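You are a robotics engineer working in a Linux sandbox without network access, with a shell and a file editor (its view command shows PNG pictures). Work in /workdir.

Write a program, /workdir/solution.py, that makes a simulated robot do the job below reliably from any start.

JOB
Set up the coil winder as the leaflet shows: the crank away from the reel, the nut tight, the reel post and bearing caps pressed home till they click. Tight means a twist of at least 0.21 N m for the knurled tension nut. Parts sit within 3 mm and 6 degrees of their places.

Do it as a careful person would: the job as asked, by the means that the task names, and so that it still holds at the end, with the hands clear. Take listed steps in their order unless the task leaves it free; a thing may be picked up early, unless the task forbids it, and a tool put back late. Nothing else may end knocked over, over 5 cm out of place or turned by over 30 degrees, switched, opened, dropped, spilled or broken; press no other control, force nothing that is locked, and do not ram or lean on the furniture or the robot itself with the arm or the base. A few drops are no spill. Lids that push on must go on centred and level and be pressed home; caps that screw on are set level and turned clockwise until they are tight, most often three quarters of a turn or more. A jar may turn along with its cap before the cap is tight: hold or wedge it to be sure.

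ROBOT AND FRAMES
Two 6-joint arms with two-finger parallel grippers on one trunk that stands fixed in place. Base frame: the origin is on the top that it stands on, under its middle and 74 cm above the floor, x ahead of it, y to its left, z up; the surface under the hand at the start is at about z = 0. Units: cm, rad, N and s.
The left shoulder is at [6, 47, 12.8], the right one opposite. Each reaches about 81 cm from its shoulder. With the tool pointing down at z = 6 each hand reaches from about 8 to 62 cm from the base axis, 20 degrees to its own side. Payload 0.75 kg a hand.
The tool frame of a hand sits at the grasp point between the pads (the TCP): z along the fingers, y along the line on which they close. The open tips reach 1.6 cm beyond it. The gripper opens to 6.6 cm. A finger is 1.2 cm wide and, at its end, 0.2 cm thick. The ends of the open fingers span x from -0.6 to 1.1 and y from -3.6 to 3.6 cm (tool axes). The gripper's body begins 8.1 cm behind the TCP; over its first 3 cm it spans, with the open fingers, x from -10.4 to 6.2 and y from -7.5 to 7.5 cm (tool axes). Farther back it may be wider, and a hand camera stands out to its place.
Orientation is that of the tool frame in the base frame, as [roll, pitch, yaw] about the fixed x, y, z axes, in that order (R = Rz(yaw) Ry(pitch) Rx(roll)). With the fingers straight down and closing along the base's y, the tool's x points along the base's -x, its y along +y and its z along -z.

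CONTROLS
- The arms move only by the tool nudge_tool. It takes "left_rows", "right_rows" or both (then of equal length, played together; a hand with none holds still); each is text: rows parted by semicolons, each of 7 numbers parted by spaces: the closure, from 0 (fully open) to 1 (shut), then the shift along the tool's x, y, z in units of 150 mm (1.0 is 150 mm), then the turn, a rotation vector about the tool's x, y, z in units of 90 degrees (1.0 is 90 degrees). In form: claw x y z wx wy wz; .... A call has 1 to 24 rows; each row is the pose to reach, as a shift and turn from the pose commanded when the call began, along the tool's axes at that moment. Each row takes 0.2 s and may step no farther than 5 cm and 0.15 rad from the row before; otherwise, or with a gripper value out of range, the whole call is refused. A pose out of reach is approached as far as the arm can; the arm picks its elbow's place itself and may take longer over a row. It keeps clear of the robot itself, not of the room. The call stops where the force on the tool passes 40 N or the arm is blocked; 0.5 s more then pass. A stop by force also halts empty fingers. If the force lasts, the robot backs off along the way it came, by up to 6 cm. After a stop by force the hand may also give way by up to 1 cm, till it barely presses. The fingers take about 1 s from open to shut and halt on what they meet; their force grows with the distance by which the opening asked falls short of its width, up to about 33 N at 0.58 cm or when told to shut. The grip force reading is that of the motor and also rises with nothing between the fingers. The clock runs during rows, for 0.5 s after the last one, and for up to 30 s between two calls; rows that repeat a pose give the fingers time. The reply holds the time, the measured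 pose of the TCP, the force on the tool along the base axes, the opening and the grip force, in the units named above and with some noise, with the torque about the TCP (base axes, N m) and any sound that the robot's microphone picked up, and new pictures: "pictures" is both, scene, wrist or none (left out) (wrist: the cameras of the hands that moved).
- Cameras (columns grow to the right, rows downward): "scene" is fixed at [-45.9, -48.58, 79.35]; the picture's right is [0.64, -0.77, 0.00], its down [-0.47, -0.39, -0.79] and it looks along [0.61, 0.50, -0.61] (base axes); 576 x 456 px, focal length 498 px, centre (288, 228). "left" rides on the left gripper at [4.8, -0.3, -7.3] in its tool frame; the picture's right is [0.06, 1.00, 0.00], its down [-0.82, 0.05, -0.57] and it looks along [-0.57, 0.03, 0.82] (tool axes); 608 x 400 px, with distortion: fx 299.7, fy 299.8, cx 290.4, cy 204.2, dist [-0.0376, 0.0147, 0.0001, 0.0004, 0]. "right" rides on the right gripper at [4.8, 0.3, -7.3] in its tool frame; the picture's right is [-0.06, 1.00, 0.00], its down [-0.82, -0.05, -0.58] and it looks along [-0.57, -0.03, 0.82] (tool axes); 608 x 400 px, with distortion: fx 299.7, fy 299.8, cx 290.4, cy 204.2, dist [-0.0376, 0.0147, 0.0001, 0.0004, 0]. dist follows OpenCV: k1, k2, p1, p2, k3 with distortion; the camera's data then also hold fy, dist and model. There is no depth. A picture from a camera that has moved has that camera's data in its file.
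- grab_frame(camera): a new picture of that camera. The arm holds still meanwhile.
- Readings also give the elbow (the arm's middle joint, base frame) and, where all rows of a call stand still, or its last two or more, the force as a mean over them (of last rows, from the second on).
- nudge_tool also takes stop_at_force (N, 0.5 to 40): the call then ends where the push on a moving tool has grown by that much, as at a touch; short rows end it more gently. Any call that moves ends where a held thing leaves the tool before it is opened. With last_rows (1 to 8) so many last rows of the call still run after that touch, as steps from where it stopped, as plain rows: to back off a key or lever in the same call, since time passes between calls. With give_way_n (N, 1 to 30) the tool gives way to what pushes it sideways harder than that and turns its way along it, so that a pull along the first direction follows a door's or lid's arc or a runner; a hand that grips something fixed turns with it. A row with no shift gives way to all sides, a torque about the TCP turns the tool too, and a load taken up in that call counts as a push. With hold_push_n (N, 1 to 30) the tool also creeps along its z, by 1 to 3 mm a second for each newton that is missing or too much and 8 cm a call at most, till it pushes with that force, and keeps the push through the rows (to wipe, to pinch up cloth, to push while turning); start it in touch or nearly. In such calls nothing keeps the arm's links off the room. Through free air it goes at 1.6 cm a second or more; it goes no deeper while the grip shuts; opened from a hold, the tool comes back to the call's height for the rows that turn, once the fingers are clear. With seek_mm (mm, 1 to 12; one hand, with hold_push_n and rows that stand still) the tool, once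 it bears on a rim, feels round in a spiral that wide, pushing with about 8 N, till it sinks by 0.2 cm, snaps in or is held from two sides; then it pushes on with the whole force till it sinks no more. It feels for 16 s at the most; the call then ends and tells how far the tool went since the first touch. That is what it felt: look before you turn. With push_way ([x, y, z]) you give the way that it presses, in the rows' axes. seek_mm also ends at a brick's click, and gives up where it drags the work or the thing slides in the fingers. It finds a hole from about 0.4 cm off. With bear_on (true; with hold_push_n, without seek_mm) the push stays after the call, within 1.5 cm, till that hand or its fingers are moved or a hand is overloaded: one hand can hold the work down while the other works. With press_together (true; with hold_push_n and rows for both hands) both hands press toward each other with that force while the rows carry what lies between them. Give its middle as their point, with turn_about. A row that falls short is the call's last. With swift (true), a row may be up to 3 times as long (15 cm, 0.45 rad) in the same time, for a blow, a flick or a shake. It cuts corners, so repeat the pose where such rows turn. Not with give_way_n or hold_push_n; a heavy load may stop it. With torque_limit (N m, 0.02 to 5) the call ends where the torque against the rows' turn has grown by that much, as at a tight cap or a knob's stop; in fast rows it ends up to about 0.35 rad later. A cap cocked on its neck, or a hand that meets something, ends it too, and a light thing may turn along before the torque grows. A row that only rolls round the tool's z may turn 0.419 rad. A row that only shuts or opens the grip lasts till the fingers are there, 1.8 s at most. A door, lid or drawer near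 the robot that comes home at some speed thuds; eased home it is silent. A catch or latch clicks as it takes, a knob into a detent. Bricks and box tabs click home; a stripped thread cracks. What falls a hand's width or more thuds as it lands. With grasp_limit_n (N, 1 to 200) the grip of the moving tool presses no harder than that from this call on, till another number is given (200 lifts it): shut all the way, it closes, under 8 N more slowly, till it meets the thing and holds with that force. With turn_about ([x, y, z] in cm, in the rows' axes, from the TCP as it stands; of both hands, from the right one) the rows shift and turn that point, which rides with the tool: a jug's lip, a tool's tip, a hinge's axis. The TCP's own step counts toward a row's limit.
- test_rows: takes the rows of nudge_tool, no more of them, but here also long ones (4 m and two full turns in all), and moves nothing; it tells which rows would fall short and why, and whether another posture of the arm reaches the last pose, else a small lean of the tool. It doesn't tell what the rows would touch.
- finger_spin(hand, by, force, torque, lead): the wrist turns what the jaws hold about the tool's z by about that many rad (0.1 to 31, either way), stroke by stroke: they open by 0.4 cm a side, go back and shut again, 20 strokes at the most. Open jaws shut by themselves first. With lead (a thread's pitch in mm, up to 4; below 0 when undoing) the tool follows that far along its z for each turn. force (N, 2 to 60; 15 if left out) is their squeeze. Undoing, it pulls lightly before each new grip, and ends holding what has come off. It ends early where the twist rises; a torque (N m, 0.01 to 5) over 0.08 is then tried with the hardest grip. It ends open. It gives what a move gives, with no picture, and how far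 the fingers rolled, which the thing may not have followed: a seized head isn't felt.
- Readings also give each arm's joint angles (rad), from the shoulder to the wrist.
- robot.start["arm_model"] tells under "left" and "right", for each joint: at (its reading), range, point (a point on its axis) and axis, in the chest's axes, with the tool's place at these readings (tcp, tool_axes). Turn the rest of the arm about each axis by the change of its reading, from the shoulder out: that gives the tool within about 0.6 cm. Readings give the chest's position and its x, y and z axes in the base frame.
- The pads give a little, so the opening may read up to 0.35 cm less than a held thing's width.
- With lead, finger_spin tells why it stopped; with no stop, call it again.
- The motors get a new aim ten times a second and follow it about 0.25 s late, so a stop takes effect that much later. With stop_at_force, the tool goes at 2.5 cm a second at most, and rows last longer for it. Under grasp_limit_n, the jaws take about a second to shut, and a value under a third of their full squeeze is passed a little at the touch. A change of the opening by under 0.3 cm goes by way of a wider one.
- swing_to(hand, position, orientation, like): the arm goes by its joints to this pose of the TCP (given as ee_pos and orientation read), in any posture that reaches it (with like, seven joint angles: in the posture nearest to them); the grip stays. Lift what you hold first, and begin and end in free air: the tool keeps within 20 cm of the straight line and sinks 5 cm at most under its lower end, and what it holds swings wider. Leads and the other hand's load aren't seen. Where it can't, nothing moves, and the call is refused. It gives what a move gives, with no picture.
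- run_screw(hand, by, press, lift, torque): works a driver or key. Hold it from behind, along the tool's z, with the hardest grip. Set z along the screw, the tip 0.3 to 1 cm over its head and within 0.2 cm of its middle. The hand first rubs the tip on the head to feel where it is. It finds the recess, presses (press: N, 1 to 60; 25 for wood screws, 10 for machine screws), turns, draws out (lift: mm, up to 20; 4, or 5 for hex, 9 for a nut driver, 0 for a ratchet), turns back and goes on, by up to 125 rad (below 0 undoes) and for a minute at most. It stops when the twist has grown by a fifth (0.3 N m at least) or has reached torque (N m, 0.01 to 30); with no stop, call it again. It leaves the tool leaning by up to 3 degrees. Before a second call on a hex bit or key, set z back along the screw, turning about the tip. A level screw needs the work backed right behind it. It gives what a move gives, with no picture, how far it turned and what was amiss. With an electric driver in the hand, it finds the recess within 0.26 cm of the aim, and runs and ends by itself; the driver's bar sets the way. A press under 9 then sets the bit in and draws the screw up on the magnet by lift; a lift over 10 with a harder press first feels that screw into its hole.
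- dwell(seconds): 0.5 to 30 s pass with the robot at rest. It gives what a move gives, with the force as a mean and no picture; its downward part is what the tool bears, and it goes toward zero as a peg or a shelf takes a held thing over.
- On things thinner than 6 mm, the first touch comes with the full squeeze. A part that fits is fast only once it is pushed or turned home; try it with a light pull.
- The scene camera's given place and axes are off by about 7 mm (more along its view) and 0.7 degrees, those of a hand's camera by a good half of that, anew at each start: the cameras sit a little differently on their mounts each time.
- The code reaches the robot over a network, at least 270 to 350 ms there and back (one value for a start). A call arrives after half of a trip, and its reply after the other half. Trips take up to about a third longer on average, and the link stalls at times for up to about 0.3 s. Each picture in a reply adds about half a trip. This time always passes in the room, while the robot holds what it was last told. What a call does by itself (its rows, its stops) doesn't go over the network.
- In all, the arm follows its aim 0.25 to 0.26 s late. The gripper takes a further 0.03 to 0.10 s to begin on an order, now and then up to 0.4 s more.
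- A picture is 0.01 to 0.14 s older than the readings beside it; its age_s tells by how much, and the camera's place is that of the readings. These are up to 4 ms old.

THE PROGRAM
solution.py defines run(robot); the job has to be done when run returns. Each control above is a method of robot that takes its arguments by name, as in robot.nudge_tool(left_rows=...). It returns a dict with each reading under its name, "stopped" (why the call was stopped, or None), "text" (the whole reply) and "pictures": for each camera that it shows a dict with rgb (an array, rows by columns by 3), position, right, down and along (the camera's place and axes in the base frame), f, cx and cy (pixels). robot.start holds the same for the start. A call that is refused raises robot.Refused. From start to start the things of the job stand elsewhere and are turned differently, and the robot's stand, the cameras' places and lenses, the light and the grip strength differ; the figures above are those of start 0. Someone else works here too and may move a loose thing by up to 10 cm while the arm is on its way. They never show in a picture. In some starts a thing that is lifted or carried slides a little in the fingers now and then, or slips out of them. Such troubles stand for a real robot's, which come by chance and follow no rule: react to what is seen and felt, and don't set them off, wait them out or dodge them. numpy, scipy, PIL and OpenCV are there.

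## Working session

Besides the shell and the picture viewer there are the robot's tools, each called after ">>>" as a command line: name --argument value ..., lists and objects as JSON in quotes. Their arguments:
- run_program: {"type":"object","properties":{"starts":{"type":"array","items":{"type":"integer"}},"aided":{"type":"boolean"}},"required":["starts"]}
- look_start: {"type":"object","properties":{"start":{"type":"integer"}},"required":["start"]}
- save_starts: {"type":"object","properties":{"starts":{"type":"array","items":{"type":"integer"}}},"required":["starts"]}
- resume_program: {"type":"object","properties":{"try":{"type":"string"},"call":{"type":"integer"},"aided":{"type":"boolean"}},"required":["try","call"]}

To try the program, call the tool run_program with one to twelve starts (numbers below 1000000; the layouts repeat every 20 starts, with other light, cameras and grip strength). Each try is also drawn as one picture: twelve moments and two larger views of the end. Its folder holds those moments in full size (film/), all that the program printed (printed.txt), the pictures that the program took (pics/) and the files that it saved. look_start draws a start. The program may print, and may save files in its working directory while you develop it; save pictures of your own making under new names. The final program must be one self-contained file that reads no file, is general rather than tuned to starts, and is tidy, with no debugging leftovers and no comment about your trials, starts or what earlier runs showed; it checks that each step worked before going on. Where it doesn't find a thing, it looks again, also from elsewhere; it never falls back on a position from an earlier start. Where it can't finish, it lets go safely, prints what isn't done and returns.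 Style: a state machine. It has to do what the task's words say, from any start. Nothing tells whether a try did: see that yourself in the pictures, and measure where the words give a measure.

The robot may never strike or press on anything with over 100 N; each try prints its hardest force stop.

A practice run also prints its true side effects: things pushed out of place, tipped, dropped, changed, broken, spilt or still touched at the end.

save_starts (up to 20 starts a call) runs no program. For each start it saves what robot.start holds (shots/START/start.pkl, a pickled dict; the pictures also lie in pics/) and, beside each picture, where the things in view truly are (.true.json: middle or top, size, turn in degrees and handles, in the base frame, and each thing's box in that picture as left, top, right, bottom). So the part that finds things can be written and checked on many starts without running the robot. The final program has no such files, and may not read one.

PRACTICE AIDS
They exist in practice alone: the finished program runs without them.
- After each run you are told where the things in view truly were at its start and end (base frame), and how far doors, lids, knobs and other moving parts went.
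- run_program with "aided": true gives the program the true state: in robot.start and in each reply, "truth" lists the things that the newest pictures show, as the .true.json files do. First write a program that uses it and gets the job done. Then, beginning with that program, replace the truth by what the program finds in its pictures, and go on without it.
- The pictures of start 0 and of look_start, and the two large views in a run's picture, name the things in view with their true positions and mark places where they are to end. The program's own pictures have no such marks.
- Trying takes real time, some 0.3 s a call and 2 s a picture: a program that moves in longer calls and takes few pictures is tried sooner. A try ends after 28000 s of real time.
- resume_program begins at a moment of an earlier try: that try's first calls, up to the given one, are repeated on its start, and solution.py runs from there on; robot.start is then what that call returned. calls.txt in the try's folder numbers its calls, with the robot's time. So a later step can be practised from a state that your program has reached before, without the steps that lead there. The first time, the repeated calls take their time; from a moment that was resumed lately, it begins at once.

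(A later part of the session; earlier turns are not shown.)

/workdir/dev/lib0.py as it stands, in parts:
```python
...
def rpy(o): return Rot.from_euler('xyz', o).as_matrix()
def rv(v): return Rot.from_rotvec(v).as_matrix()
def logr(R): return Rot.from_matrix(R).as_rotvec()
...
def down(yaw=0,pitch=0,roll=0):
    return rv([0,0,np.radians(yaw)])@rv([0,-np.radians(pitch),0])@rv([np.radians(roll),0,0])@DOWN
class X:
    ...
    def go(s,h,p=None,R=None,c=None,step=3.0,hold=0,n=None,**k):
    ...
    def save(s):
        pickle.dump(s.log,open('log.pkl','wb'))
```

>>> run_program --starts '[2]' --aided true

```text
start 2: the program ran to its end; ended at 24 s after 12 calls; force stops 0; side effects: none; picture: runs/003_start2/film.png
truly, at the start (base frame, cm): winder upright middle [43.9, 38.4, 0.8], turned -34.0 degrees; winder upright middle [27.8, 55.7, 3.9], turned 15.0 degrees; crank mandrel middle [33.1, -19.1, 3.0], turned -90.0 degrees; cork brake disc middle [17.8, 24.4, 0.4], turned 106.0 degrees; copper wire reel middle [6.6, 8.5, 2.0], turned -19.0 degrees; blue collar middle [26.8, 46.3, 0.6], turned 107.0 degrees; guide pin middle [12.5, 22.9, 2.3], turned 20.0 degrees; guide roller middle [21.5, -30.2, 1.0], turned -53.0 degrees; guide pin middle [11.5, 34.6, 0.6], turned 11.0 degrees; guide roller middle [11.8, -9.0, 1.0], turned -133.0 degrees; bearing cap middle [40.4, -28.6, 0.9], turned -32.0 degrees; bearing cap middle [37.2, 6.6, 0.9], turned -79.0 degrees; reel post middle [24.7, 35.8, 4.7], turned 17.0 degrees; knurled tension nut middle [36.1, 23.5, 0.7], turned 27.0 degrees; copper elbow middle [52.5, -50.0, 1.3], turned -50.0 degrees; adjustable spanner middle [54.5, -34.0, 0.8], turned -98.0 degrees
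truly, at the end (base frame, cm): winder upright middle [43.9, 38.4, 0.8], turned -34.0 degrees; winder upright middle [27.8, 55.7, 3.9], turned 15.0 degrees; crank mandrel middle [33.1, -19.1, 3.0], turned -90.0 degrees; cork brake disc middle [17.8, 24.4, 0.4], turned 106.0 degrees; copper wire reel middle [6.6, 8.5, 2.0], turned -19.0 degrees; blue collar middle [26.8, 46.3, 0.6], turned 107.0 degrees; guide pin middle [12.5, 22.9, 2.3], turned 20.0 degrees; guide roller middle [21.5, -30.2, 1.0], turned -53.0 degrees; guide pin middle [11.5, 34.6, 0.6], turned 11.0 degrees; guide roller middle [11.8, -9.0, 1.0], turned -133.0 degrees; bearing cap middle [40.4, -28.6, 0.9], turned -32.0 degrees; bearing cap middle [37.2, 6.6, 0.9], turned -79.0 degrees; reel post middle [24.7, 35.8, 4.7], turned 17.0 degrees; knurled tension nut middle [36.1, 23.5, 0.7], turned 27.0 degrees; g clamp middle [52.5, 50.0, 1.3], turned 82.0 degrees; red hook pack middle [62.2, 49.0, 1.8], turned -88.0 degrees
]]}]
1 right t 3.7 cmd [28. -5. 25.] err [-0.12 -0.13 -0.61] rot [-0.9 -0.1  0.2] F [-2.9, -13.1, -6.6] w 6.59 0.0
t: 3.7
left_ee_pos: [36.49, 45.29, 24.33]
left_orientation: [3.138, -0.016, -3.141]
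left_force: [-3.2, 0.9, -3.0]
left_moment: [-0.11, -0.28, -0.01]
left_width: 6.6
left_grasp_force: 0.1
left_joint angles: [0.058, -0.168, 0.0, 1.707, -0.002, 1.618, 0.056]
left_elbow: [7.13, 46.94, 43.59]
right_ee_pos: [27.88, -5.13, 24.39]
right_orientation: [-3.124, 0.525, -3.129]
right_force: [-2.9, -13.1, -6.6]
right_moment: [0.22, 0.08, 0.14]
right_width: 6.59
right_grasp_force: 0.0
right_joint angles: [1.297, 0.272, 0.0, 1.246, -0.51, 1.492, 1.295]
right_elbow: [9.39, -33.68, 39.96]
right joints allow a turn about the tool's z of: [1.745, -4.363]
chest position: [-0.0, 0.02, 12.78]
chest axes: [[1.0, 0.0, 0.0], [0.0, 1.0, 0.0], [0.0, 0.0, 1.0]]
dict_keys(['stopped', 'text', 't', 'left_ee_pos', 'left_orientation', 'left_force', 'left_moment', 'left_width', 'left_grasp_force', 'left_joint angles', 'left_elbow', 'right_ee_pos', 'right_orientation', 'right_force', 'right_moment', 'right_width', 'right_grasp_force', 'right_joint angles', 'right_elbow', "right joints allow a turn about the tool's z of", 'chest position', 'chest axes', 'truth', 'pictures'])
2 right t 6.1 cmd [44. -8. 24.] err [-0.04 -0.34 -0.32] rot [-1.1 -0.2 -0.4] F [-8.7, -12.7, -6.2] w 6.59 0.1
3 right t 7.7 cmd [44.  4. 24.] err [-0.1  -5.47 -0.36] rot [-0.8 -0.2 -0.1] F [-6.7, -11.1, -3.5] w 6.59 0.0
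4 right t 8.9 cmd [44. 16. 24.] err [ -0.08 -17.46  -0.39] rot [-0.8 -0.2 -0.1] F [-6.1, -9.6, -3.2] w 6.59 0.0
5 right t 10.6 cmd [41. 16. 17.] err [ -0.09 -17.33  -1.83] rot [-1.9  0.4 -0.2] F [11.1, 21.0, 2.6] w 6.59 0.1
6 right t 12.4 cmd [41.  4. 17.] err [  0.13 -17.5   -0.96] rot [-1.4  0.2 -0.2] F [7.6, 12.4, 1.3] w 6.59 0.0
7 right t 14.2 cmd [41. -8. 17.] err [  0.19 -17.46  -0.64] rot [-1.   0.1 -0.1] F [8.4, 7.3, 1.6] w 6.59 0.1
8 right t 15.8 cmd [38. -8. 10.] err [  0.17 -17.55   0.08] rot [-0.2 -0.5 -0.2] F [1.3, 1.0, 3.8] w 6.59 0.2
9 right t 17.6 cmd [38.  4. 10.] err [ -0.23 -17.92  -0.39] rot [-1.  -0.3  0.3] F [-5.4, -8.0, -1.5] w 6.59 0.1
10 right t 19.4 cmd [38. 16. 10.] err [ -0.2  -17.81  -0.54] rot [-1.  -0.4  0.2] F [-6.4, -12.6, -1.0] w 6.59 0.1
11 right t 22.0 cmd [25.  0. 22.] err [  0.08 -17.3   -0.81] rot [-1.2 -0.7  0.1] F [6.8, 9.3, 3.8] w 6.59 0.0
12 right t 23.7 cmd [22.  5. 18.] err [ -0.21 -17.84  -0.62] rot [-1.  -0.9  0.1] F [-6.9, -9.5, -4.2] w 6.59 0.0
```

```bash
cd /workdir; ls -R runs/003_start2 | head -90; cat runs/003_start2/calls.txt | cut -c1-200; head -c 1500 runs/003_start2/printed.txt; python3 -c "
import pickle
L=pickle.load(open('runs/003_start2/log.pkl','rb'))
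print(L[3][2]['text'])
print(L[5][2]['text'])
"
```

```text
runs/003_start2:
calls.txt
film
film.png
log.pkl
pics
printed.txt
solution.py

runs/003_start2/film:
00_0s.png
01_4s.png
02_4s.png
03_9s.png
04_9s.png
05_14s.png
06_14s.png
07_19s.png
08_19s.png
09_24s.png
10_24s.png
11_24s.png

runs/003_start2/pics:
000_left.json
000_left.png
000_right.json
000_right.png
000_scene.json
000_scene.png
001_right.json
001_right.png
001_scene.json
001_scene.png
002_right.json
002_right.png
003_right.json
003_right.png
004_right.json
004_right.png
006_right.json
006_right.png
007_right.json
007_right.png
008_right.json
008_right.png
010_right.json
010_right.png
011_right.json
011_right.png
012_right.json
012_right.png
014_right.json
014_right.png
015_right.json
015_right.png
015_scene.json
015_scene.png
1 3.7 s nudge_tool
2 6.1 s nudge_tool
3 7.7 s nudge_tool
4 8.9 s nudge_tool
5 10.6 s nudge_tool
6 12.4 s nudge_tool
7 14.2 s nudge_tool
8 15.8 s nudge_tool
9 17.6 s nudge_tool
10 19.4 s nudge_tool
11 22.0 s nudge_tool
12 23.7 s nudge_tool
/workdir/runs/003_start2 ['Refused', 'start']
[{'name': 'winder upright', 'centre': [43.9, 38.4, 0.8], 'size': [1.6, 4.0, 7.8], 'yaw': -34.0, 'tilt': 90, 'foot_top_z': [0.0, 1.6]}, {'name': 'winder upright', 'centre': [27.8, 55.7, 3.9], 'size': [1.6, 4.0, 7.8], 'yaw': 15.0, 'tilt': 0, 'foot_top_z': [0.0, 7.8]}, {'name': 'crank mandrel', 'centre': [33.1, -19.1, 3.0], 'size': [17.4, 4.6, 4.6], 'yaw': -90.0, 'tilt': 8, 'foot_top_z': [0.4, 5.6]}, {'name': 'cork brake disc', 'centre': [17.8, 24.4, 0.4], 'size': [4.4, 4.2, 0.8], 'yaw': 106.0, 'tilt': 0, 'foot_top_z': [0.0, 0.8]}, {'name': 'copper wire reel', 'centre': [6.6, 8.5, 2.0], 'size': [5.6, 5.6, 4.0], 'yaw': -19.0, 'tilt': 0, 'foot_top_z': [0.0, 4.0]}, {'name': 'blue collar', 'centre': [26.8, 46.3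, 0.6], 'size': [3.2, 3.0, 1.2], 'yaw': 107.0, 'tilt': 0, 'foot_top_z': [0.0, 1.2]}, {'name': 'guide pin', 'centre': [12.5, 22.9, 2.3], 'size': [1.2, 1.2, 4.6], 'yaw': 20.0, 'tilt': 0, 'foot_top_z': [0.0, 4.6]}, {'name': 'guide roller', 'centre': [21.5, -30.2, 1.0], 'size': [3.2, 3.0, 2.0], 'yaw': -53.0, 'tilt': 0, 'foot_top_z': [0.0, 2.0]}, {'name': 'guide pin', 'centre': [11.5, 34.6, 0.6], 'size': [1.2, 1.2, 4.6], 'yaw': 11.0, 'tilt': 90, 'foot_top_z': [-0.1, 1.3]}, {'name': 'guide roller', 'centre': [11.8, -9.0, 1.0], 'size': [3.2, 3.0, 2.0], 'yaw': -133.0, 'tilt': 0, 'foot_top_z': [0.0, 2.0]}, {'name': 'bearing cap', 'centre': [40.4, -28.6, 0.9], 'size': [1.8, 4.8, 1.8], 'yaw': -32.0, 'tilt': 0, 'foot_top_z': [0.0, 1.8]}, {'namt: 7.7
left_ee_pos: [36.51, 45.29, 24.33]
left_orientation: [3.138, -0.016, -3.141]
left_force: [-2.4, 1.2, -1.4]
left_moment: [-0.04, -0.01, 0.01]
left_width: 6.6
left_grasp_force: 0.0
left_joint angles: [0.058, -0.168, 0.0, 1.707, -0.002, 1.618, 0.056]
left_elbow: [7.08, 46.63, 43.59]
right_ee_pos: [43.9, -1.47, 23.64]
right_orientation: [-3.126, 0.527, -3.135]
right_force: [-6.7, -11.1, -3.5]
right_moment: [0.22, -0.06, 0.12]
right_width: 6.59
right_grasp_force: 0.0
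right_joint angles: [1.025, 0.84, 0.0, 0.302, -0.454, 1.703, 0.89]
right_elbow: [19.94, -24.31, 28.25]
right hand out of reach, approached as far as the arm can: row 3 (row 3: the arm is stretched; short by 2.6 cm and 0.0 rad)
right joints allow a turn about the tool's z of: [2.094, -3.84]
chest position: [-0.0, 0.02, 12.78]
chest axes: [[1.0, 0.0, 0.0], [0.0, 1.0, 0.0], [0.0, 0.0, 1.0]]
t: 10.6
left_ee_pos: [36.51, 45.29, 24.33]
left_orientation: [3.138, -0.016, -3.141]
left_force: [-1.9, 0.9, -0.7]
left_moment: [-0.06, -0.06, -0.03]
left_width: 6.6
left_grasp_force: 0.1
left_joint angles: [0.058, -0.166, 0.0, 1.707, -0.002, 1.618, 0.056]
left_elbow: [7.08, 46.63, 43.59]
right_ee_pos: [40.91, -1.33, 15.17]
right_orientation: [-3.103, 0.517, -3.126]
right_force: [11.1, 21.0, 2.6]
right_moment: [-0.11, 0.22, -0.05]
right_width: 6.59
right_grasp_force: 0.1
right_joint angles: [1.075, 0.637, 0.0, 0.962, -0.478, 1.335, 1.133]
right_elbow: [16.58, -27.17, 33.47]
right joints allow a turn about the tool's z of: [1.92, -4.189]
chest position: [-0.0, 0.02, 12.78]
chest axes: [[1.0, 0.0, 0.0], [0.0, 1.0, 0.0], [0.0, 0.0, 1.0]]
```

View /workdir/runs/003_start2/film.png

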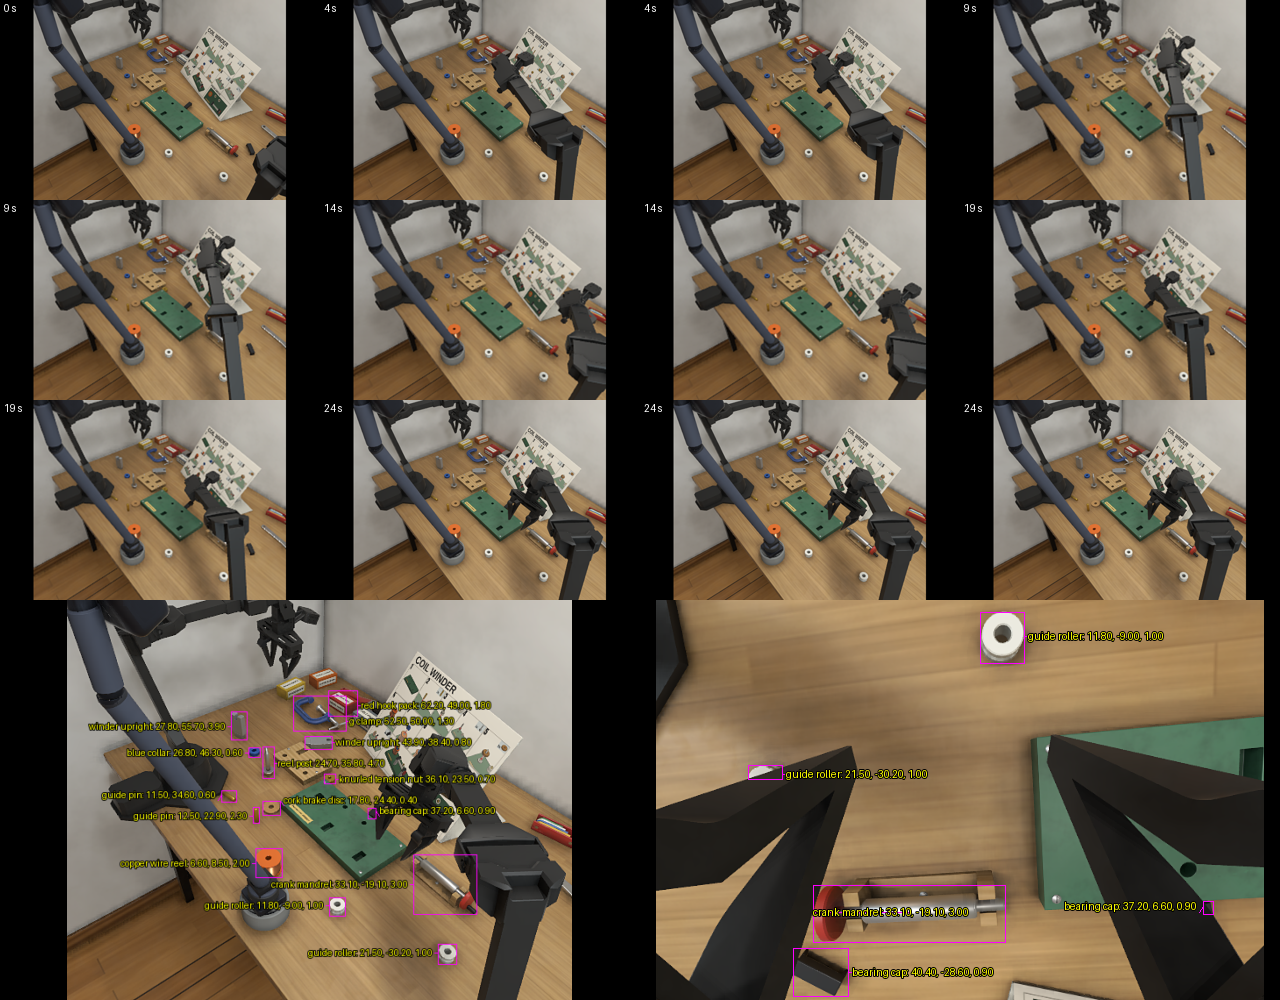

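```bash
cd /workdir; cat > dev/mont.py <<'EOF'
import sys, cv2, numpy as np
def mont(ims,out,cols=3,scale=1.0,labels=None):
    ims=[cv2.resize(i,None,fx=scale,fy=scale,interpolation=cv2.INTER_CUBIC if scale>1 else cv2.INTER_AREA) if scale!=1 else i.copy() for i in ims]
    H=max(i.shape[0] for i in ims); W=max(i.shape[1] for i in ims)
    rows=(len(ims)+cols-1)//cols
    M=np.zeros((rows*H,cols*W,3),np.uint8)
    for k,i in enumerate(ims):
        if labels: cv2.putText(i,str(labels[k]),(5,18),0,0.55,(0,255,255),2)
        M[k//cols*H:k//cols*H+i.shape[0],k%cols*W:k%cols*W+i.shape[1]]=i
    cv2.imwrite(out,M)
if __name__=='__main__':
    out,cols,scale=sys.argv[1],int(sys.argv[2]),float(sys.argv[3])
    fs=sys.argv[4:]
    ims=[cv2.imread(f) for f in fs]
    if scale<0: ims=[i[::-1,::-1].copy() for i in ims]
    mont(ims,out,cols,abs(scale),[f.split('/')[-1][:-4] for f in fs])
EOF
P=runs/003_start2/pics; python3 dev/mont.py v/a.png 2 -1.5 $P/001_right.png $P/002_right.png $P/003_right.png $P/006_right.png
```

```text
(no output)
```

View /workdir/v/a.png

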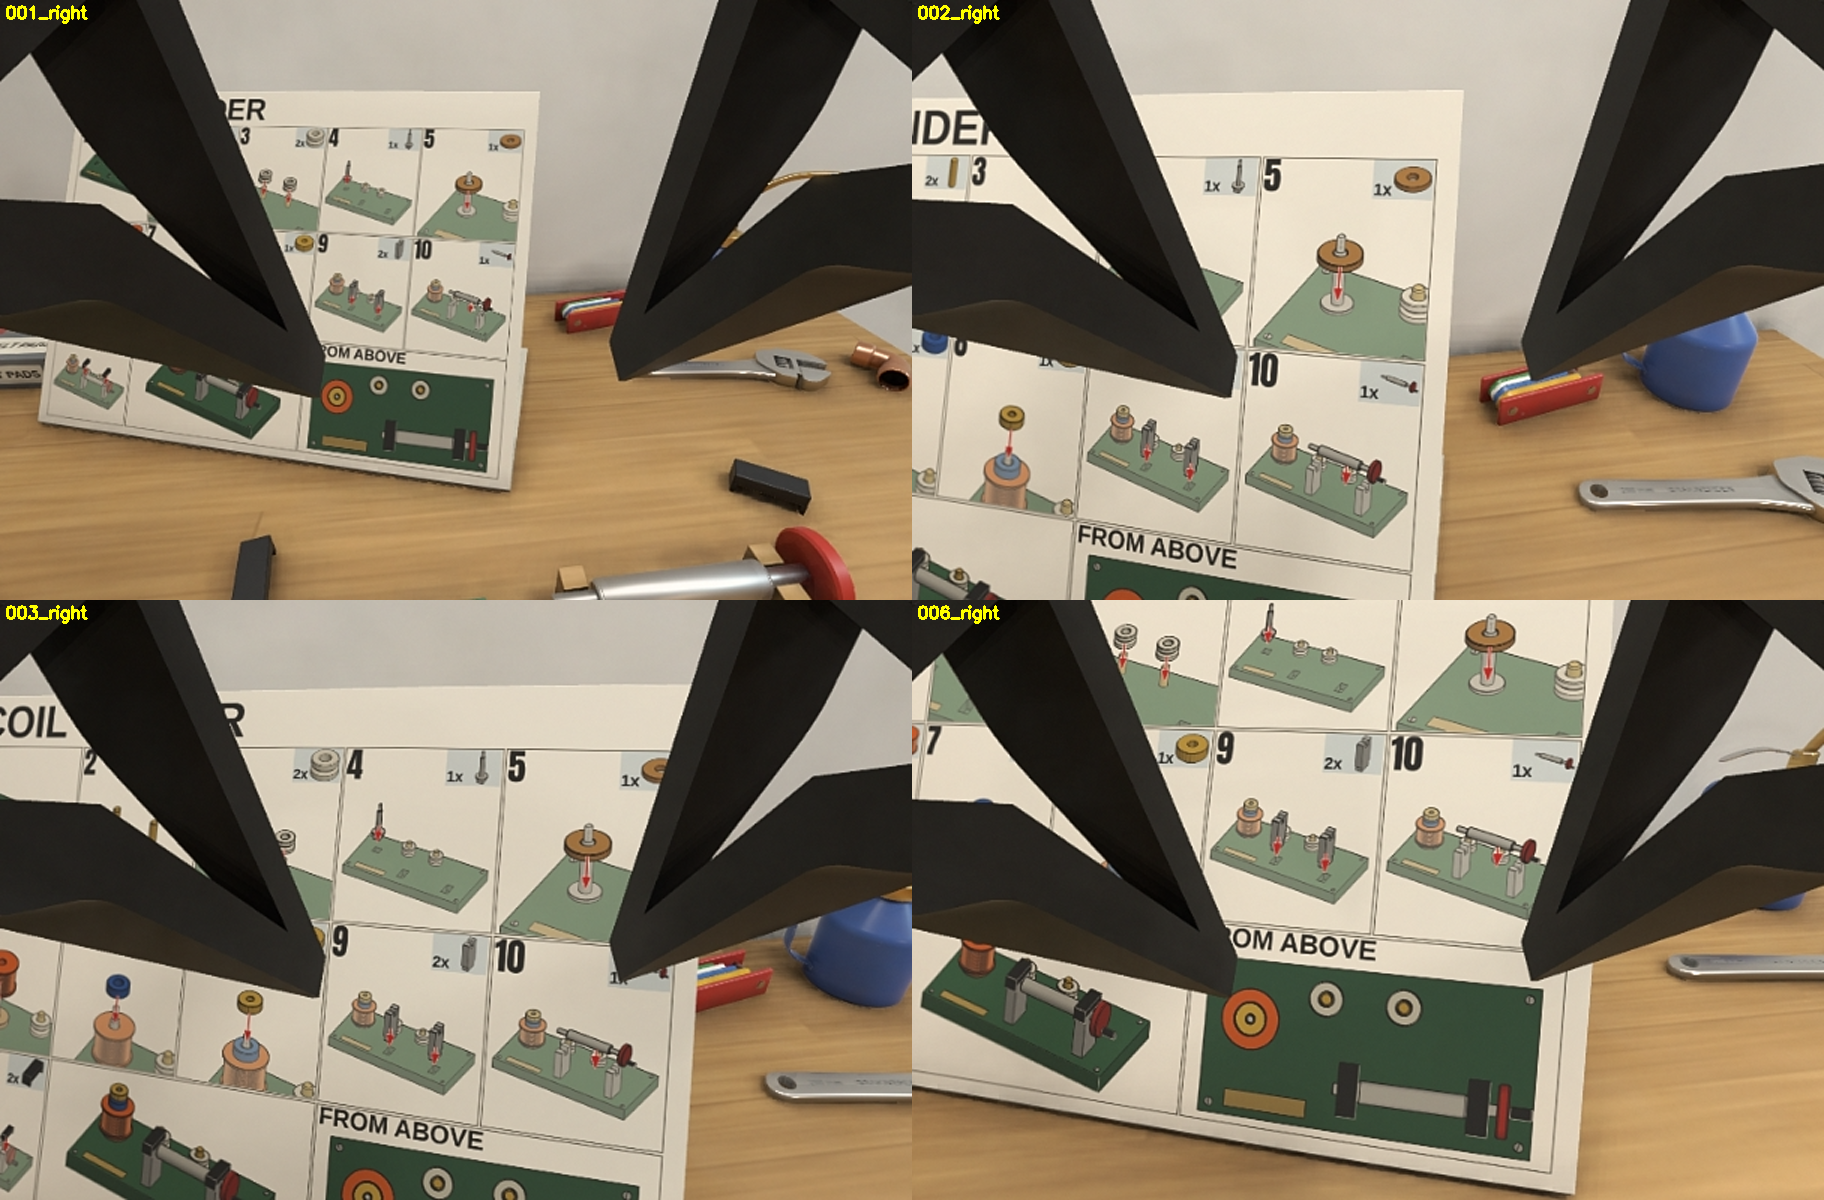

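```bash
cd /workdir; pip list 2>/dev/null | head -40; which gcc g++; cat >> dev/lib0.py <<'EOF'
class Kin:
    def __init__(s,model,chest=(0,0,12.8)):
        k=[0,1,3,4,5,6]
        s.at=np.array(model['at'])[k]; s.rng=np.array(model['range'])[k]
        s.pt=np.array(model['point'])[k]+chest; ax=np.array(model['axis'])[k]; s.ax=ax/np.linalg.norm(ax,axis=1)[:,None]
        s.tcp=np.array(model['tcp'])+chest; s.R0=Rot.from_matrix(np.array(model['tool_axes']).T).as_matrix()
    def fk(s,q,full=False):
        R=np.eye(3); t=np.zeros(3); P=[];A=[]
        for i in range(6):
            P.append(R@s.pt[i]+t);A.append(R@s.ax[i])
            Ri=rv(s.ax[i]*(q[i]-s.at[i])); t=R@(s.pt[i]-Ri@s.pt[i])+t; R=R@Ri
        if full: return R@s.tcp+t,R@s.R0,np.array(P),np.array(A)
        return R@s.tcp+t,R@s.R0
def reach(h,p,R):
    w=np.array(p)-20*R[:,2]; return np.linalg.norm(w-[6,47 if h=='left' else -47,12.8])
EOF
cat > /tmp/t.py <<'EOF'
import sys; sys.path.insert(0,'dev')
from lib0 import *
np.set_printoptions(precision=3,suppress=True)
for i in (0,1,5):
  s=pickle.load(open(f'shots/{i}/start.pkl','rb'))
  for h in('left','right'):
    k=Kin(s['arm_model'][h]); p,R,P,A=k.fk(np.zeros(6),True)
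    if i==0: print(h,p,R,P,A,sep='\n')
    c=s['pictures'][h]; Rt=rpy(s[h+'_orientation'])
    print(Rt.T@(c['position']-s[h+'_ee_pos']),Rt.T@c['right'],Rt.T@c['down'],Rt.T@c['along'], s['chest position'], s['chest axes'])
L=pickle.load(open('runs/003_start2/log.pkl','rb'))
k=Kin(L[0][2]['arm_model']['right'])
for l in L:
    r=l[2]; p,R=k.fk(np.array(r['right_joint angles'])[[0,1,3,4,5,6]]); print(p-r['right_ee_pos'],logr(R.T@rpy(r['right_orientation'])), r['chest position'])
print(L[1][2]['truth'][:2])
EOF
python3 /tmp/t.py
cat dev/lib0.py - > solution.py <<'EOF'
def run(robot):
    x=X(robot); rng=np.random.default_rng(1)
    m=[t for t in robot.start['truth'] if 'mandrel' in t['name']][0]['centre']
    c=np.array([m[0]-8,m[1]+25,2.])
    home={'left':[30,47,24],'right':[30,-47,24]}
    for h in home: x.go(h,home[h],down())
    for h,sg in(('right',-1),('left',1)):
        n=0
        while n<22:
            yaw=-sg*60+rng.uniform(-90,90); pitch=rng.uniform(-25,10)*(n%2); roll=rng.uniform(-15,15)*(n%2)
            R=down(yaw,pitch,roll)
            view=R@[-0.3,0,0.95]; d=rng.uniform(18,28)
            cam=c+[rng.uniform(-2,2),rng.uniform(-6,6),0]-view*d
            p=cam-R@[4.8,0,-7.3]
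            if reach(h,p,R)>59 or p[2]<12.5 or p[0]>31 or p[0]<17: continue
            x.go(h,p,R,hold=2,pictures='wrist'); n+=1
        for p,yaw in(([25,22,18],-45),([20,25,18],-90),([16,25,18],-135),([26,35,18],0),([32,35,18],0),([28,45,18],30),([30,40,18],120),([42,35,18],-120)):
            x.go(h,[p[0],sg*p[1],p[2]],down(sg*yaw),hold=2,pictures='wrist') if abs(yaw)!=120 else None
        x.go(h,home[h],down(),pictures='wrist',hold=2)
    x.save()
EOF
```

```text
left
[11.951 46.999 92.783]
[[ 1.     0.001 -0.001]
 [-0.001  1.    -0.   ]
 [ 0.001  0.     1.   ]]
[[ 6.    47.     8.   ]
 [ 6.    47.    12.8  ]
 [11.953 46.997 42.806]
 [11.955 47.    62.806]
 [11.956 47.003 72.811]
 [11.957 47.003 83.282]]
[[ 0.  0. -1.]
 [ 0.  1.  0.]
 [ 0.  1. -0.]
 [ 0. -0. -1.]
 [ 0.  1. -0.]
 [ 0. -0. -1.]]
[ 4.847 -0.207 -7.294] [0.061 0.998 0.002] [-0.816  0.051 -0.575] [-0.574  0.033  0.818] [0.02, -0.01, 12.81] [[1.0, 0.0, 0.0], [0.0, 1.0, 0.0], [0.0, 0.0, 1.0]]
right
[ 11.939 -46.995  92.788]
[[ 1.    -0.001 -0.001]
 [ 0.001  1.     0.   ]
 [ 0.001 -0.     1.   ]]
[[  6.    -47.      8.   ]
 [  6.    -47.     12.8  ]
 [ 11.952 -47.001  42.801]
 [ 11.952 -46.997  62.803]
 [ 11.947 -46.994  72.805]
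 [ 11.949 -46.997  83.287]]
[[ 0.  0.  1.]
 [-0.  1.  0.]
 [-0.  1. -0.]
 [-0.  0.  1.]
 [-0.  1.  0.]
 [ 0. -0.  1.]]
[ 5.05   0.227 -7.094] [-0.06   0.998  0.   ] [-0.816 -0.049 -0.576] [-0.575 -0.035  0.817] [0.02, -0.01, 12.81] [[1.0, 0.0, 0.0], [0.0, 1.0, 0.0], [0.0, 0.0, 1.0]]
[ 4.808 -0.146 -7.304] [0.06  0.998 0.   ] [-0.817  0.049 -0.574] [-0.573  0.034  0.819] [0.0, -0.0, 12.81] [[1.0, 0.0004, 0.0], [-0.0004, 1.0, 0.0], [0.0, 0.0, 1.0]]
[ 5.053  0.402 -7.071] [-0.059  0.998 -0.001] [-0.816 -0.049 -0.576] [-0.575 -0.033  0.818] [0.0, -0.0, 12.81] [[1.0, 0.0004, 0.0], [-0.0004, 1.0, 0.0], [0.0, 0.0, 1.0]]
[ 4.708 -0.276 -7.306] [0.058 0.998 0.002] [-0.816  0.048 -0.575] [-0.575  0.032  0.818] [0.0, -0.01, 12.79] [[1.0, 0.0, 0.0], [0.0, 1.0, 0.0], [0.0, 0.0, 1.0]]
[ 4.689  0.472 -7.127] [-0.061  0.998  0.   ] [-0.816 -0.049 -0.575] [-0.574 -0.035  0.818] [0.0, -0.01, 12.79] [[1.0, 0.0, 0.0], [0.0, 1.0, 0.0], [0.0, 0.0, 1.0]]
[-0.019 -0.039  0.034] [-0.     0.001 -0.001] [-0.0, 0.02, 12.78]
[-0.007  0.025  0.023] [-0.     0.002  0.   ] [-0.0, 0.02, 12.78]
[-0.016  0.01  -0.041] [0.    0.001 0.002] [-0.0, 0.02, 12.78]
[-0.046  0.053 -0.057] [ 0.001 -0.001  0.002] [-0.0, 0.02, 12.78]
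[-0.029  0.036 -0.006] [0.    0.001 0.002] [-0.0, 0.02, 12.78]
[-0.019  0.043 -0.009] [ 0.002 -0.001 -0.   ] [-0.0, 0.02, 12.78]
[0.018 0.01  0.003] [ 0.001  0.    -0.   ] [-0.0, 0.02, 12.78]
[-0.024  0.008  0.023] [ 0.001 -0.     0.001] [-0.0, 0.02, 12.78]
[0.067 0.015 0.024] [ 0.001  0.002 -0.001] [-0.0, 0.02, 12.78]
[0.046 0.012 0.013] [0.001 0.001 0.002] [-0.0, 0.02, 12.78]
[-0.015  0.023 -0.002] [ 0.    -0.     0.001] [-0.0, 0.02, 12.78]
[ 0.029 -0.012 -0.034] [-0.001 -0.001  0.001] [-0.0, 0.02, 12.78]
[0.072 0.019 0.034] [ 0.002  0.002 -0.   ] [-0.0, 0.02, 12.78]
[{'name': 'winder upright', 'centre': [43.9, 38.4, 0.8], 'size': [1.6, 4.0, 7.8], 'yaw': -34.0, 'tilt': 90, 'foot_top_z': [0.0, 1.6]}, {'name': 'winder upright', 'centre': [27.8, 55.7, 3.9], 'size': [1.6, 4.0, 7.8], 'yaw': 15.0, 'tilt': 0, 'foot_top_z': [0.0, 7.8]}]
which: no gcc in (/usr/local/sbin:/usr/local/bin:/usr/sbin:/usr/bin:/sbin:/bin)
which: no g++ in (/usr/local/sbin:/usr/local/bin:/usr/sbin:/usr/bin:/sbin:/bin)
```

>>> run_program --starts '[2,3,12]' --aided true

```text
start 2: the program ran to its end; ended at 182 s after 60 calls; force stops 0; side effects: none; picture: runs/004_start2/film.png
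truly, at the start (base frame, cm): winder upright middle [43.9, 38.4, 0.8], turned -34.0 degrees; winder upright middle [27.8, 55.7, 3.9], turned 15.0 degrees; crank mandrel middle [33.1, -19.1, 3.0], turned -90.0 degrees; cork brake disc middle [17.8, 24.4, 0.4], turned 106.0 degrees; copper wire reel middle [6.6, 8.5, 2.0], turned -19.0 degrees; blue collar middle [26.8, 46.3, 0.6], turned 107.0 degrees; guide pin middle [12.5, 22.9, 2.3], turned 20.0 degrees; guide roller middle [21.5, -30.2, 1.0], turned -53.0 degrees; guide pin middle [11.5, 34.6, 0.6], turned 11.0 degrees; guide roller middle [11.8, -9.0, 1.0], turned -133.0 degrees; bearing cap middle [40.4, -28.6, 0.9], turned -32.0 degrees; bearing cap middle [37.2, 6.6, 0.9], turned -79.0 degrees; reel post middle [24.7, 35.8, 4.7], turned 17.0 degrees; knurled tension nut middle [36.1, 23.5, 0.7], turned 27.0 degrees; copper elbow middle [52.5, -50.0, 1.3], turned -50.0 degrees; adjustable spanner middle [54.5, -34.0, 0.8], turned -98.0 degrees
truly, at the end (base frame, cm): winder upright middle [43.9, 38.4, 0.8], turned -34.0 degrees; winder upright middle [27.8, 55.7, 3.9], turned 15.0 degrees; crank mandrel middle [33.1, -19.1, 3.0], turned -90.0 degrees; cork brake disc middle [17.8, 24.4, 0.4], turned 106.0 degrees; copper wire reel middle [6.6, 8.5, 2.0], turned -19.0 degrees; blue collar middle [26.8, 46.3, 0.6], turned 107.0 degrees; guide pin middle [12.5, 22.9, 2.3], turned 20.0 degrees; guide roller middle [21.5, -30.2, 1.0], turned -53.0 degrees; guide pin middle [11.5, 34.6, 0.6], turned 11.0 degrees; guide roller middle [11.8, -9.0, 1.0], turned -133.0 degrees; bearing cap middle [40.4, -28.6, 0.9], turned -32.0 degrees; bearing cap middle [37.2, 6.6, 0.9], turned -79.0 degrees; reel post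 middle [24.7, 35.8, 4.7], turned 17.0 degrees; knurled tension nut middle [36.1, 23.5, 0.7], turned 27.0 degrees; g clamp middle [52.5, 50.0, 1.3], turned 82.0 degrees; copper elbow middle [52.5, -50.0, 1.3], turned -50.0 degrees
] w 6.6 0.0
39 left t 118.1 cmd [20.35  7.95 20.5 ] err [ 0.19 -0.02 -1.05] rot [ 1.8 -0.1 -0.1] F [2.3, -6.3, -3.7] w 6.6 0.1
40 left t 120.0 cmd [23.35  1.72 15.51] err [-0.09  0.4  -0.39] rot [ 1.4 -0.5 -0. ] F [-5.6, 12.5, -1.4] w 6.6 0.1
41 left t 122.0 cmd [25.94  3.28 13.79] err [ 0.06  0.24 -0.31] rot [ 0.8 -0.5 -0. ] F [-9.0, 15.8, -4.2] w 6.6 0.1
42 left t 126.2 cmd [25.04  5.14 20.83] err [ 0.29  0.01 -1.21] rot [ 1.9 -0.2  0.5] F [5.6, -14.1, 3.1] w 6.6 0.1
43 left t 128.4 cmd [24.46  7.32 14.93] err [ 0.13  0.17 -0.36] rot [ 0.7 -0.5 -0.2] F [-5.0, 14.0, -2.9] w 6.6 0.1
44 left t 132.2 cmd [22.75  0.14 17.4 ] err [ 0.21  0.01 -1.51] rot [ 2.1  0.2 -0.2] F [6.6, -15.4, 3.2] w 6.6 0.2
45 left t 137.2 cmd [21.38  4.38 15.8 ] err [ 0.21  0.06 -1.28] rot [ 1.9 -0.1  0.4] F [4.0, -14.9, 2.5] w 6.6 0.1
46 left t 141.6 cmd [24.12 10.27 14.51] err [ 0.18  0.07 -0.86] rot [ 1.9 -0.2 -0.4] F [5.4, -12.5, 0.5] w 6.6 0.1
47 left t 145.6 cmd [25.55 10.63 16.13] err [-0.01  0.26 -0.43] rot [ 0.9 -0.4  0.2] F [-3.6, 7.5, -0.9] w 6.6 0.1
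48 left t 147.5 cmd [27.03 13.88 16.68] err [ 0.01 -0.04 -0.75] rot [ 1.5 -0.   0. ] F [6.9, -11.7, 2.5] w 6.6 0.1
49 left t 150.3 cmd [23.8   4.42 15.32] err [ 0.07  0.19 -0.46] rot [ 0.9 -0.6 -0.2] F [-5.7, 14.8, -5.2] w 6.6 0.0
50 left t 153.3 cmd [22.41  1.41 15.29] err [ 0.2   0.09 -1.48] rot [ 1.9 -0.  -0. ] F [6.1, -18.3, 2.2] w 6.6 0.0
51 left t 156.5 cmd [26.98  7.03 19.49] err [ 0.17 -0.11 -1.18] rot [ 1.5 -0.1  0.1] F [6.7, -11.5, 0.1] w 6.6 0.0
52 left t 158.9 cmd [25.51  9.85 13.34] err [ 0.27  0.13 -0.94] rot [ 1.5  0.2 -0.1] F [6.6, -12.5, 1.1] w 6.6 0.1
53 left t 162.3 cmd [20.79  7.85 14.87] err [ 0.15  0.15 -0.43] rot [ 0.7 -0.5  0.4] F [1.4, -4.2, 1.8] w 6.6 0.0
54 left t 165.5 cmd [25. 22. 18.] err [ 0.24 -0.01 -0.42] rot [ 1.1 -0.1 -0.4] F [5.6, -8.8, 1.5] w 6.6 0.0
55 left t 168.1 cmd [20. 25. 18.] err [ 0.24  0.   -0.28] rot [ 0.7 -0.4  0.3] F [3.5, -7.1, 1.2] w 6.6 0.1
56 left t 170.7 cmd [16. 25. 18.] err [ 0.32 -0.03 -0.24] rot [ 0.6 -0.5  0.4] F [3.5, -7.4, 0.8] w 6.6 0.1
57 left t 175.5 cmd [26. 35. 18.] err [-0.13  0.17 -0.16] rot [ 0.5 -0.1 -0.4] F [-1.3, 0.0, -0.4] w 6.6 0.1
58 left t 177.3 cmd [32. 35. 18.] err [-0.21  0.25 -0.17] rot [ 0.5  0.2 -0.1] F [-6.5, 2.7, -1.3] w 6.6 0.1
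59 left t 179.5 cmd [28. 45. 18.] err [ 0.15 -0.04  0.01] rot [ 0.  -0.2 -0.2] F [7.7, -2.2, 1.5] w 6.6 0.0
60 left t 181.7 cmd [30. 47. 24.] err [-0.23 -0.04 -0.07] rot [-0.1  0.  -0. ] F [-5.5, -0.8, -4.9] w 6.6 0.1

start 3: the program ran to its end; ended at 186 s after 60 calls; force stops 0; side effects: none; picture: runs/004_start3/film.png
truly, at the start (base frame, cm): winder upright middle [13.4, 3.8, 3.9], turned 144.0 degrees; winder upright middle [40.0, 7.5, 3.9], turned 118.0 degrees; crank mandrel middle [33.1, -29.1, 3.0], turned -90.0 degrees; cork brake disc middle [29.7, 42.3, 0.4], turned -63.0 degrees; copper wire reel middle [10.6, 17.2, 2.0], turned -166.0 degrees; blue collar middle [6.9, 29.5, 0.6], turned 109.0 degrees; guide pin middle [37.0, 3.4, 2.3], turned -38.0 degrees; guide roller middle [10.8, -5.4, 1.0], turned -13.0 degrees; guide pin middle [25.3, 15.9, 2.3], turned 148.0 degrees; guide roller middle [22.7, -31.5, 1.0], turned 64.0 degrees; bearing cap middle [10.2, -30.8, 0.9], turned 54.0 degrees; bearing cap middle [38.4, -5.5, 0.9], turned 72.0 degrees; reel post middle [18.4, 18.7, 4.7], turned 83.0 degrees; knurled tension nut middle [50.2, 25.1, 0.7], turned 55.0 degrees; leaflet middle [56.7, -6.5, 13.3], turned -93.0 degrees; g clamp middle [52.5, 40.0, 1.3], turned 82.0 degrees
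truly, at the end (base frame, cm): winder upright middle [13.4, 3.8, 3.9], turned 144.0 degrees; winder upright middle [40.0, 7.5, 3.9], turned 118.0 degrees; crank mandrel middle [33.1, -29.1, 3.0], turned -90.0 degrees; cork brake disc middle [29.7, 42.3, 0.4], turned -63.0 degrees; copper wire reel middle [10.6, 17.2, 2.0], turned -166.0 degrees; blue collar middle [6.9, 29.5, 0.6], turned 109.0 degrees; guide pin middle [37.0, 3.4, 2.3], turned -38.0 degrees; guide roller middle [10.8, -5.4, 1.0], turned -13.0 degrees; guide pin middle [25.3, 15.9, 2.3], turned 148.0 degrees; guide roller middle [22.7, -31.5, 1.0], turned 64.0 degrees; bearing cap middle [10.2, -30.8, 0.9], turned 54.0 degrees; bearing cap middle [38.4, -5.5, 0.9], turned 72.0 degrees; reel post middle [18.4, 18.7, 4.7], turned 83.0 degrees; knurled tension nut middle [50.2, 25.1, 0.7], turned 55.0 degrees; g clamp middle [52.5, 40.0, 1.3], turned 82.0 degrees; adjustable spanner middle [54.5, -44.0, 0.8], turned -98.0 degrees
1 0.0
39 left t 123.2 cmd [22.38  0.54 14.26] err [ 0.16 -0.1  -1.04] rot [ 1.4 -0.   0.1] F [4.6, -18.4, 1.7] w 6.61 0.0
40 left t 126.8 cmd [20.83 -1.74 19.7 ] err [ 0.04  0.13 -0.23] rot [ 0.7 -0.4 -0.1] F [-0.1, 1.6, 0.5] w 6.61 0.1
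41 left t 130.9 cmd [22.83  0.52 15.94] err [ 0.2  -0.12 -0.51] rot [ 0.8 -0.   0.2] F [4.7, -14.9, 4.3] w 6.61 0.0
42 left t 134.7 cmd [23.25  3.14 20.78] err [ 0.15 -0.26 -0.87] rot [ 1.4  0.2 -0.4] F [7.3, -17.9, 4.8] w 6.61 0.1
43 left t 136.9 cmd [27.41  2.9  14.51] err [ 0.24 -0.02  0.37] rot [-0.  -0.6 -0.1] F [-0.5, 0.4, 4.4] w 6.61 0.0
44 left t 139.3 cmd [23.35 -2.91 13.86] err [-0.01  0.2  -0.15] rot [ 0.5 -0.2  0.5] F [-3.7, 8.5, -0.9] w 6.61 0.0
45 left t 141.5 cmd [26.64 -1.58 12.73] err [ 0.24  0.   -1.08] rot [ 1.4 -0.1  0.3] F [9.9, -18.7, 1.9] w 6.61 0.1
46 left t 144.3 cmd [27.35  1.77 18.58] err [0.11 0.05 0.08] rot [ 0.3 -0.   0.6] F [-8.0, 16.9, -6.9] w 6.61 0.0
47 left t 147.7 cmd [23.49 -1.73 14.21] err [0.24 0.06 0.07] rot [ 0.2 -0.2 -0.3] F [-6.4, 21.5, -5.9] w 6.61 0.1
48 left t 150.1 cmd [23.73 -4.78 12.73] err [ 0.06 -0.11  0.  ] rot [ 0.3 -0.2 -0.3] F [3.1, -8.8, 4.1] w 6.61 0.0
49 left t 152.1 cmd [22.68  0.67 16.36] err [ 0.   -0.2  -0.94] rot [1.3 0.2 0.1] F [7.3, -19.0, 3.1] w 6.61 0.1
50 left t 157.0 cmd [26.59 -2.55 15.94] err [-0.13  0.02 -0.04] rot [ 0.3 -0.1  0.2] F [-6.1, 16.0, -2.8] w 6.61 0.0
51 left t 159.5 cmd [18.76  6.08 19.97] err [ 0.12 -0.21 -0.78] rot [ 1.1 -0.1 -0.1] F [2.7, -14.2, 3.1] w 6.61 0.0
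52 left t 163.1 cmd [25.86 -0.92 12.7 ] err [ 0.13  0.12 -0.01] rot [ 0.5 -0.5 -0.3] F [-7.3, 17.3, -5.4] w 6.61 0.1
53 left t 166.3 cmd [26.57 -3.71 16.29] err [0.03 0.09 0.03] rot [ 0.2 -0.3  0. ] F [-8.8, 19.1, -6.0] w 6.61 0.1
54 left t 169.6 cmd [25. 22. 18.] err [ 0.06 -0.14 -0.14] rot [ 0.2  0.1 -0.2] F [6.8, -8.6, 1.2] w 6.61 0.0
55 left t 172.3 cmd [20. 25. 18.] err [ 0.16 -0.19 -0.03] rot [ 0.  -0.1  0.4] F [5.6, -8.3, 1.8] w 6.61 0.1
56 left t 175.0 cmd [16. 25. 18.] err [ 0.29 -0.17 -0.01] rot [-0.1 -0.3  0.5] F [4.1, -8.4, 2.6] w 6.61 0.0
57 left t 179.9 cmd [26. 35. 18.] err [-0.35  0.1  -0.15] rot [-0.1  0.2 -0.4] F [-6.4, 3.8, -3.8] w 6.61 0.1
58 left t 181.7 cmd [32. 35. 18.] err [-0.5   0.16 -0.28] rot [0.  0.4 0. ] F [-7.7, 3.4, -2.6] w 6.61 0.1
59 left t 183.9 cmd [28. 45. 18.] err [ 0.17 -0.12 -0.16] rot [-0.6 -0.2 -0.1] F [9.5, -1.1, 1.2] w 6.61 0.1
60 left t 186.1 cmd [30. 47. 24.] err [-0.15 -0.16 -0.27] rot [-0.7  0.3  0.1] F [-6.9, -0.3, -6.7] w 6.61 0.0

start 12: the program ran to its end; ended at 184 s after 60 calls; force stops 0; side effects: none; picture: runs/004_start12/film.png
truly, at the start (base frame, cm): winder upright middle [14.2, 11.8, 3.9], turned 50.0 degrees; winder upright middle [20.6, 42.5, 3.9], turned 178.0 degrees; crank mandrel middle [33.1, -19.1, 3.0], turned -90.0 degrees; cork brake disc middle [39.5, 18.8, 0.4], turned -69.0 degrees; copper wire reel middle [24.7, 28.3, 2.0], turned -162.0 degrees; blue collar middle [23.3, 35.8, 0.6], turned 95.0 degrees; guide pin middle [7.5, 31.1, 2.3], turned -145.0 degrees; guide roller middle [14.1, -3.0, 1.0], turned -134.0 degrees; guide pin middle [7.3, 13.1, 2.3], turned 153.0 degrees; guide roller middle [7.3, -24.5, 1.0], turned 50.0 degrees; bearing cap middle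 [42.7, -20.1, 0.9], turned -168.0 degrees; bearing cap middle [9.0, -17.4, 0.9], turned -131.0 degrees; reel post middle [41.7, 49.0, 4.7], turned -169.0 degrees; knurled tension nut middle [50.0, 36.1, 0.7], turned 2.0 degrees; copper elbow middle [52.5, -50.0, 1.3], turned -50.0 degrees; adjustable spanner middle [54.5, -34.0, 0.8], turned -98.0 degrees
truly, at the end (base frame, cm): winder upright middle [14.2, 11.8, 3.9], turned 50.0 degrees; winder upright middle [20.6, 42.5, 3.9], turned 178.0 degrees; crank mandrel middle [33.1, -19.1, 3.0], turned -90.0 degrees; cork brake disc middle [39.5, 18.8, 0.4], turned -69.0 degrees; copper wire reel middle [24.7, 28.3, 2.0], turned -162.0 degrees; blue collar middle [23.3, 35.8, 0.6], turned 95.0 degrees; guide pin middle [7.5, 31.1, 2.3], turned -145.0 degrees; guide roller middle [14.1, -3.0, 1.0], turned -134.0 degrees; guide pin middle [7.3, 13.1, 2.3], turned 153.0 degrees; guide roller middle [7.3, -24.5, 1.0], turned 50.0 degrees; bearing cap middle [42.7, -20.1, 0.9], turned -168.0 degrees; bearing cap middle [9.0, -17.4, 0.9], turned -131.0 degrees; reel post middle [41.7, 49.0, 4.7], turned -169.0 degrees; knurled tension nut middle [50.0, 36.1, 0.7], turned 2.0 degrees; g clamp middle [52.5, 50.0, 1.3], turned 82.0 degrees; copper elbow middle [52.5, -50.0, 1.3], turned -50.0 degrees
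.0
39 left t 119.3 cmd [20.35  7.95 20.5 ] err [ 0.15 -0.1  -1.13] rot [1.7 0.1 0.1] F [2.9, -7.0, -1.2] w 6.57 0.1
40 left t 121.4 cmd [23.35  1.72 15.51] err [-0.07  0.34 -0.69] rot [ 1.3 -0.5 -0.1] F [-4.4, 8.8, -0.1] w 6.57 0.1
41 left t 123.5 cmd [25.94  3.28 13.79] err [ 0.09  0.26 -0.51] rot [ 0.9 -0.4 -0. ] F [-7.5, 12.8, -3.8] w 6.57 0.1
42 left t 127.8 cmd [25.04  5.14 20.83] err [ 0.39 -0.11 -1.4 ] rot [2.  0.1 0.4] F [7.6, -17.0, 4.8] w 6.57 0.0
43 left t 130.0 cmd [24.46  7.32 14.93] err [ 0.14  0.12 -0.16] rot [ 0.9 -0.2 -0.2] F [-5.3, 14.2, -3.2] w 6.57 0.1
44 left t 133.8 cmd [22.75  0.14 17.4 ] err [ 0.23  0.02 -1.65] rot [ 2.   0.2 -0.3] F [7.2, -20.4, 4.5] w 6.57 0.0
45 left t 138.8 cmd [21.38  4.38 15.8 ] err [ 0.28  0.06 -1.27] rot [ 2.1 -0.2  0.5] F [3.9, -15.5, 1.3] w 6.57 0.0
46 left t 143.3 cmd [24.12 10.27 14.51] err [ 0.1   0.1  -0.96] rot [ 1.7 -0.2 -0.3] F [6.4, -11.7, 0.2] w 6.57 0.0
47 left t 147.3 cmd [25.55 10.63 16.13] err [-0.06  0.28 -0.33] rot [ 1.  -0.2  0.1] F [-5.0, 10.0, -3.2] w 6.57 0.1
48 left t 149.1 cmd [27.03 13.88 16.68] err [-0.01  0.09 -0.75] rot [ 1.5  0.1 -0.3] F [7.2, -12.0, 1.4] w 6.57 0.0
49 left t 151.9 cmd [23.8   4.42 15.32] err [ 0.24  0.24 -0.36] rot [ 0.9 -0.4 -0.1] F [-6.1, 15.3, -4.4] w 6.57 0.1
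50 left t 155.1 cmd [22.41  1.41 15.29] err [ 0.33 -0.   -1.48] rot [ 2.1 -0.  -0.2] F [7.0, -18.7, 2.4] w 6.57 0.0
51 left t 158.3 cmd [26.98  7.03 19.49] err [ 0.26  0.1  -1.57] rot [2.4 0.3 0.1] F [1.7, -2.2, -5.7] w 6.57 0.2
52 left t 160.7 cmd [25.51  9.85 13.34] err [ 0.28  0.02 -0.79] rot [ 1.6  0.  -0.1] F [5.3, -9.8, 1.1] w 6.57 0.1
53 left t 164.1 cmd [20.79  7.85 14.87] err [ 0.12  0.04 -0.25] rot [ 0.8 -0.6  0.3] F [0.0, -0.7, 0.9] w 6.57 0.1
54 left t 167.3 cmd [25. 22. 18.] err [ 0.    0.12 -0.48] rot [ 1.1  0.  -0.3] F [5.9, -8.3, 2.4] w 6.57 0.0
55 left t 169.9 cmd [20. 25. 18.] err [ 0.24  0.03 -0.29] rot [ 1.  -0.4  0.3] F [5.1, -8.4, 3.3] w 6.57 0.1
56 left t 172.6 cmd [16. 25. 18.] err [ 0.32  0.07 -0.15] rot [ 0.7 -0.4  0.2] F [3.6, -6.7, 1.8] w 6.57 0.1
57 left t 177.4 cmd [26. 35. 18.] err [-0.18  0.23 -0.24] rot [ 0.7  0.1 -0.5] F [-5.6, 3.3, -2.9] w 6.57 0.0
58 left t 179.2 cmd [32. 35. 18.] err [-0.06  0.06 -0.19] rot [ 0.7  0.2 -0.1] F [-7.4, 2.7, -3.5] w 6.57 0.1
59 left t 181.4 cmd [28. 45. 18.] err [ 0.25 -0.16  0.08] rot [ 0.1 -0.1 -0.2] F [7.5, -2.0, 2.1] w 6.57 0.1
60 left t 183.7 cmd [30. 47. 24.] err [-0.14  0.01 -0.01] rot [0.1 0.  0.2] F [-6.5, -0.3, -5.5] w 6.57 0.0
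```

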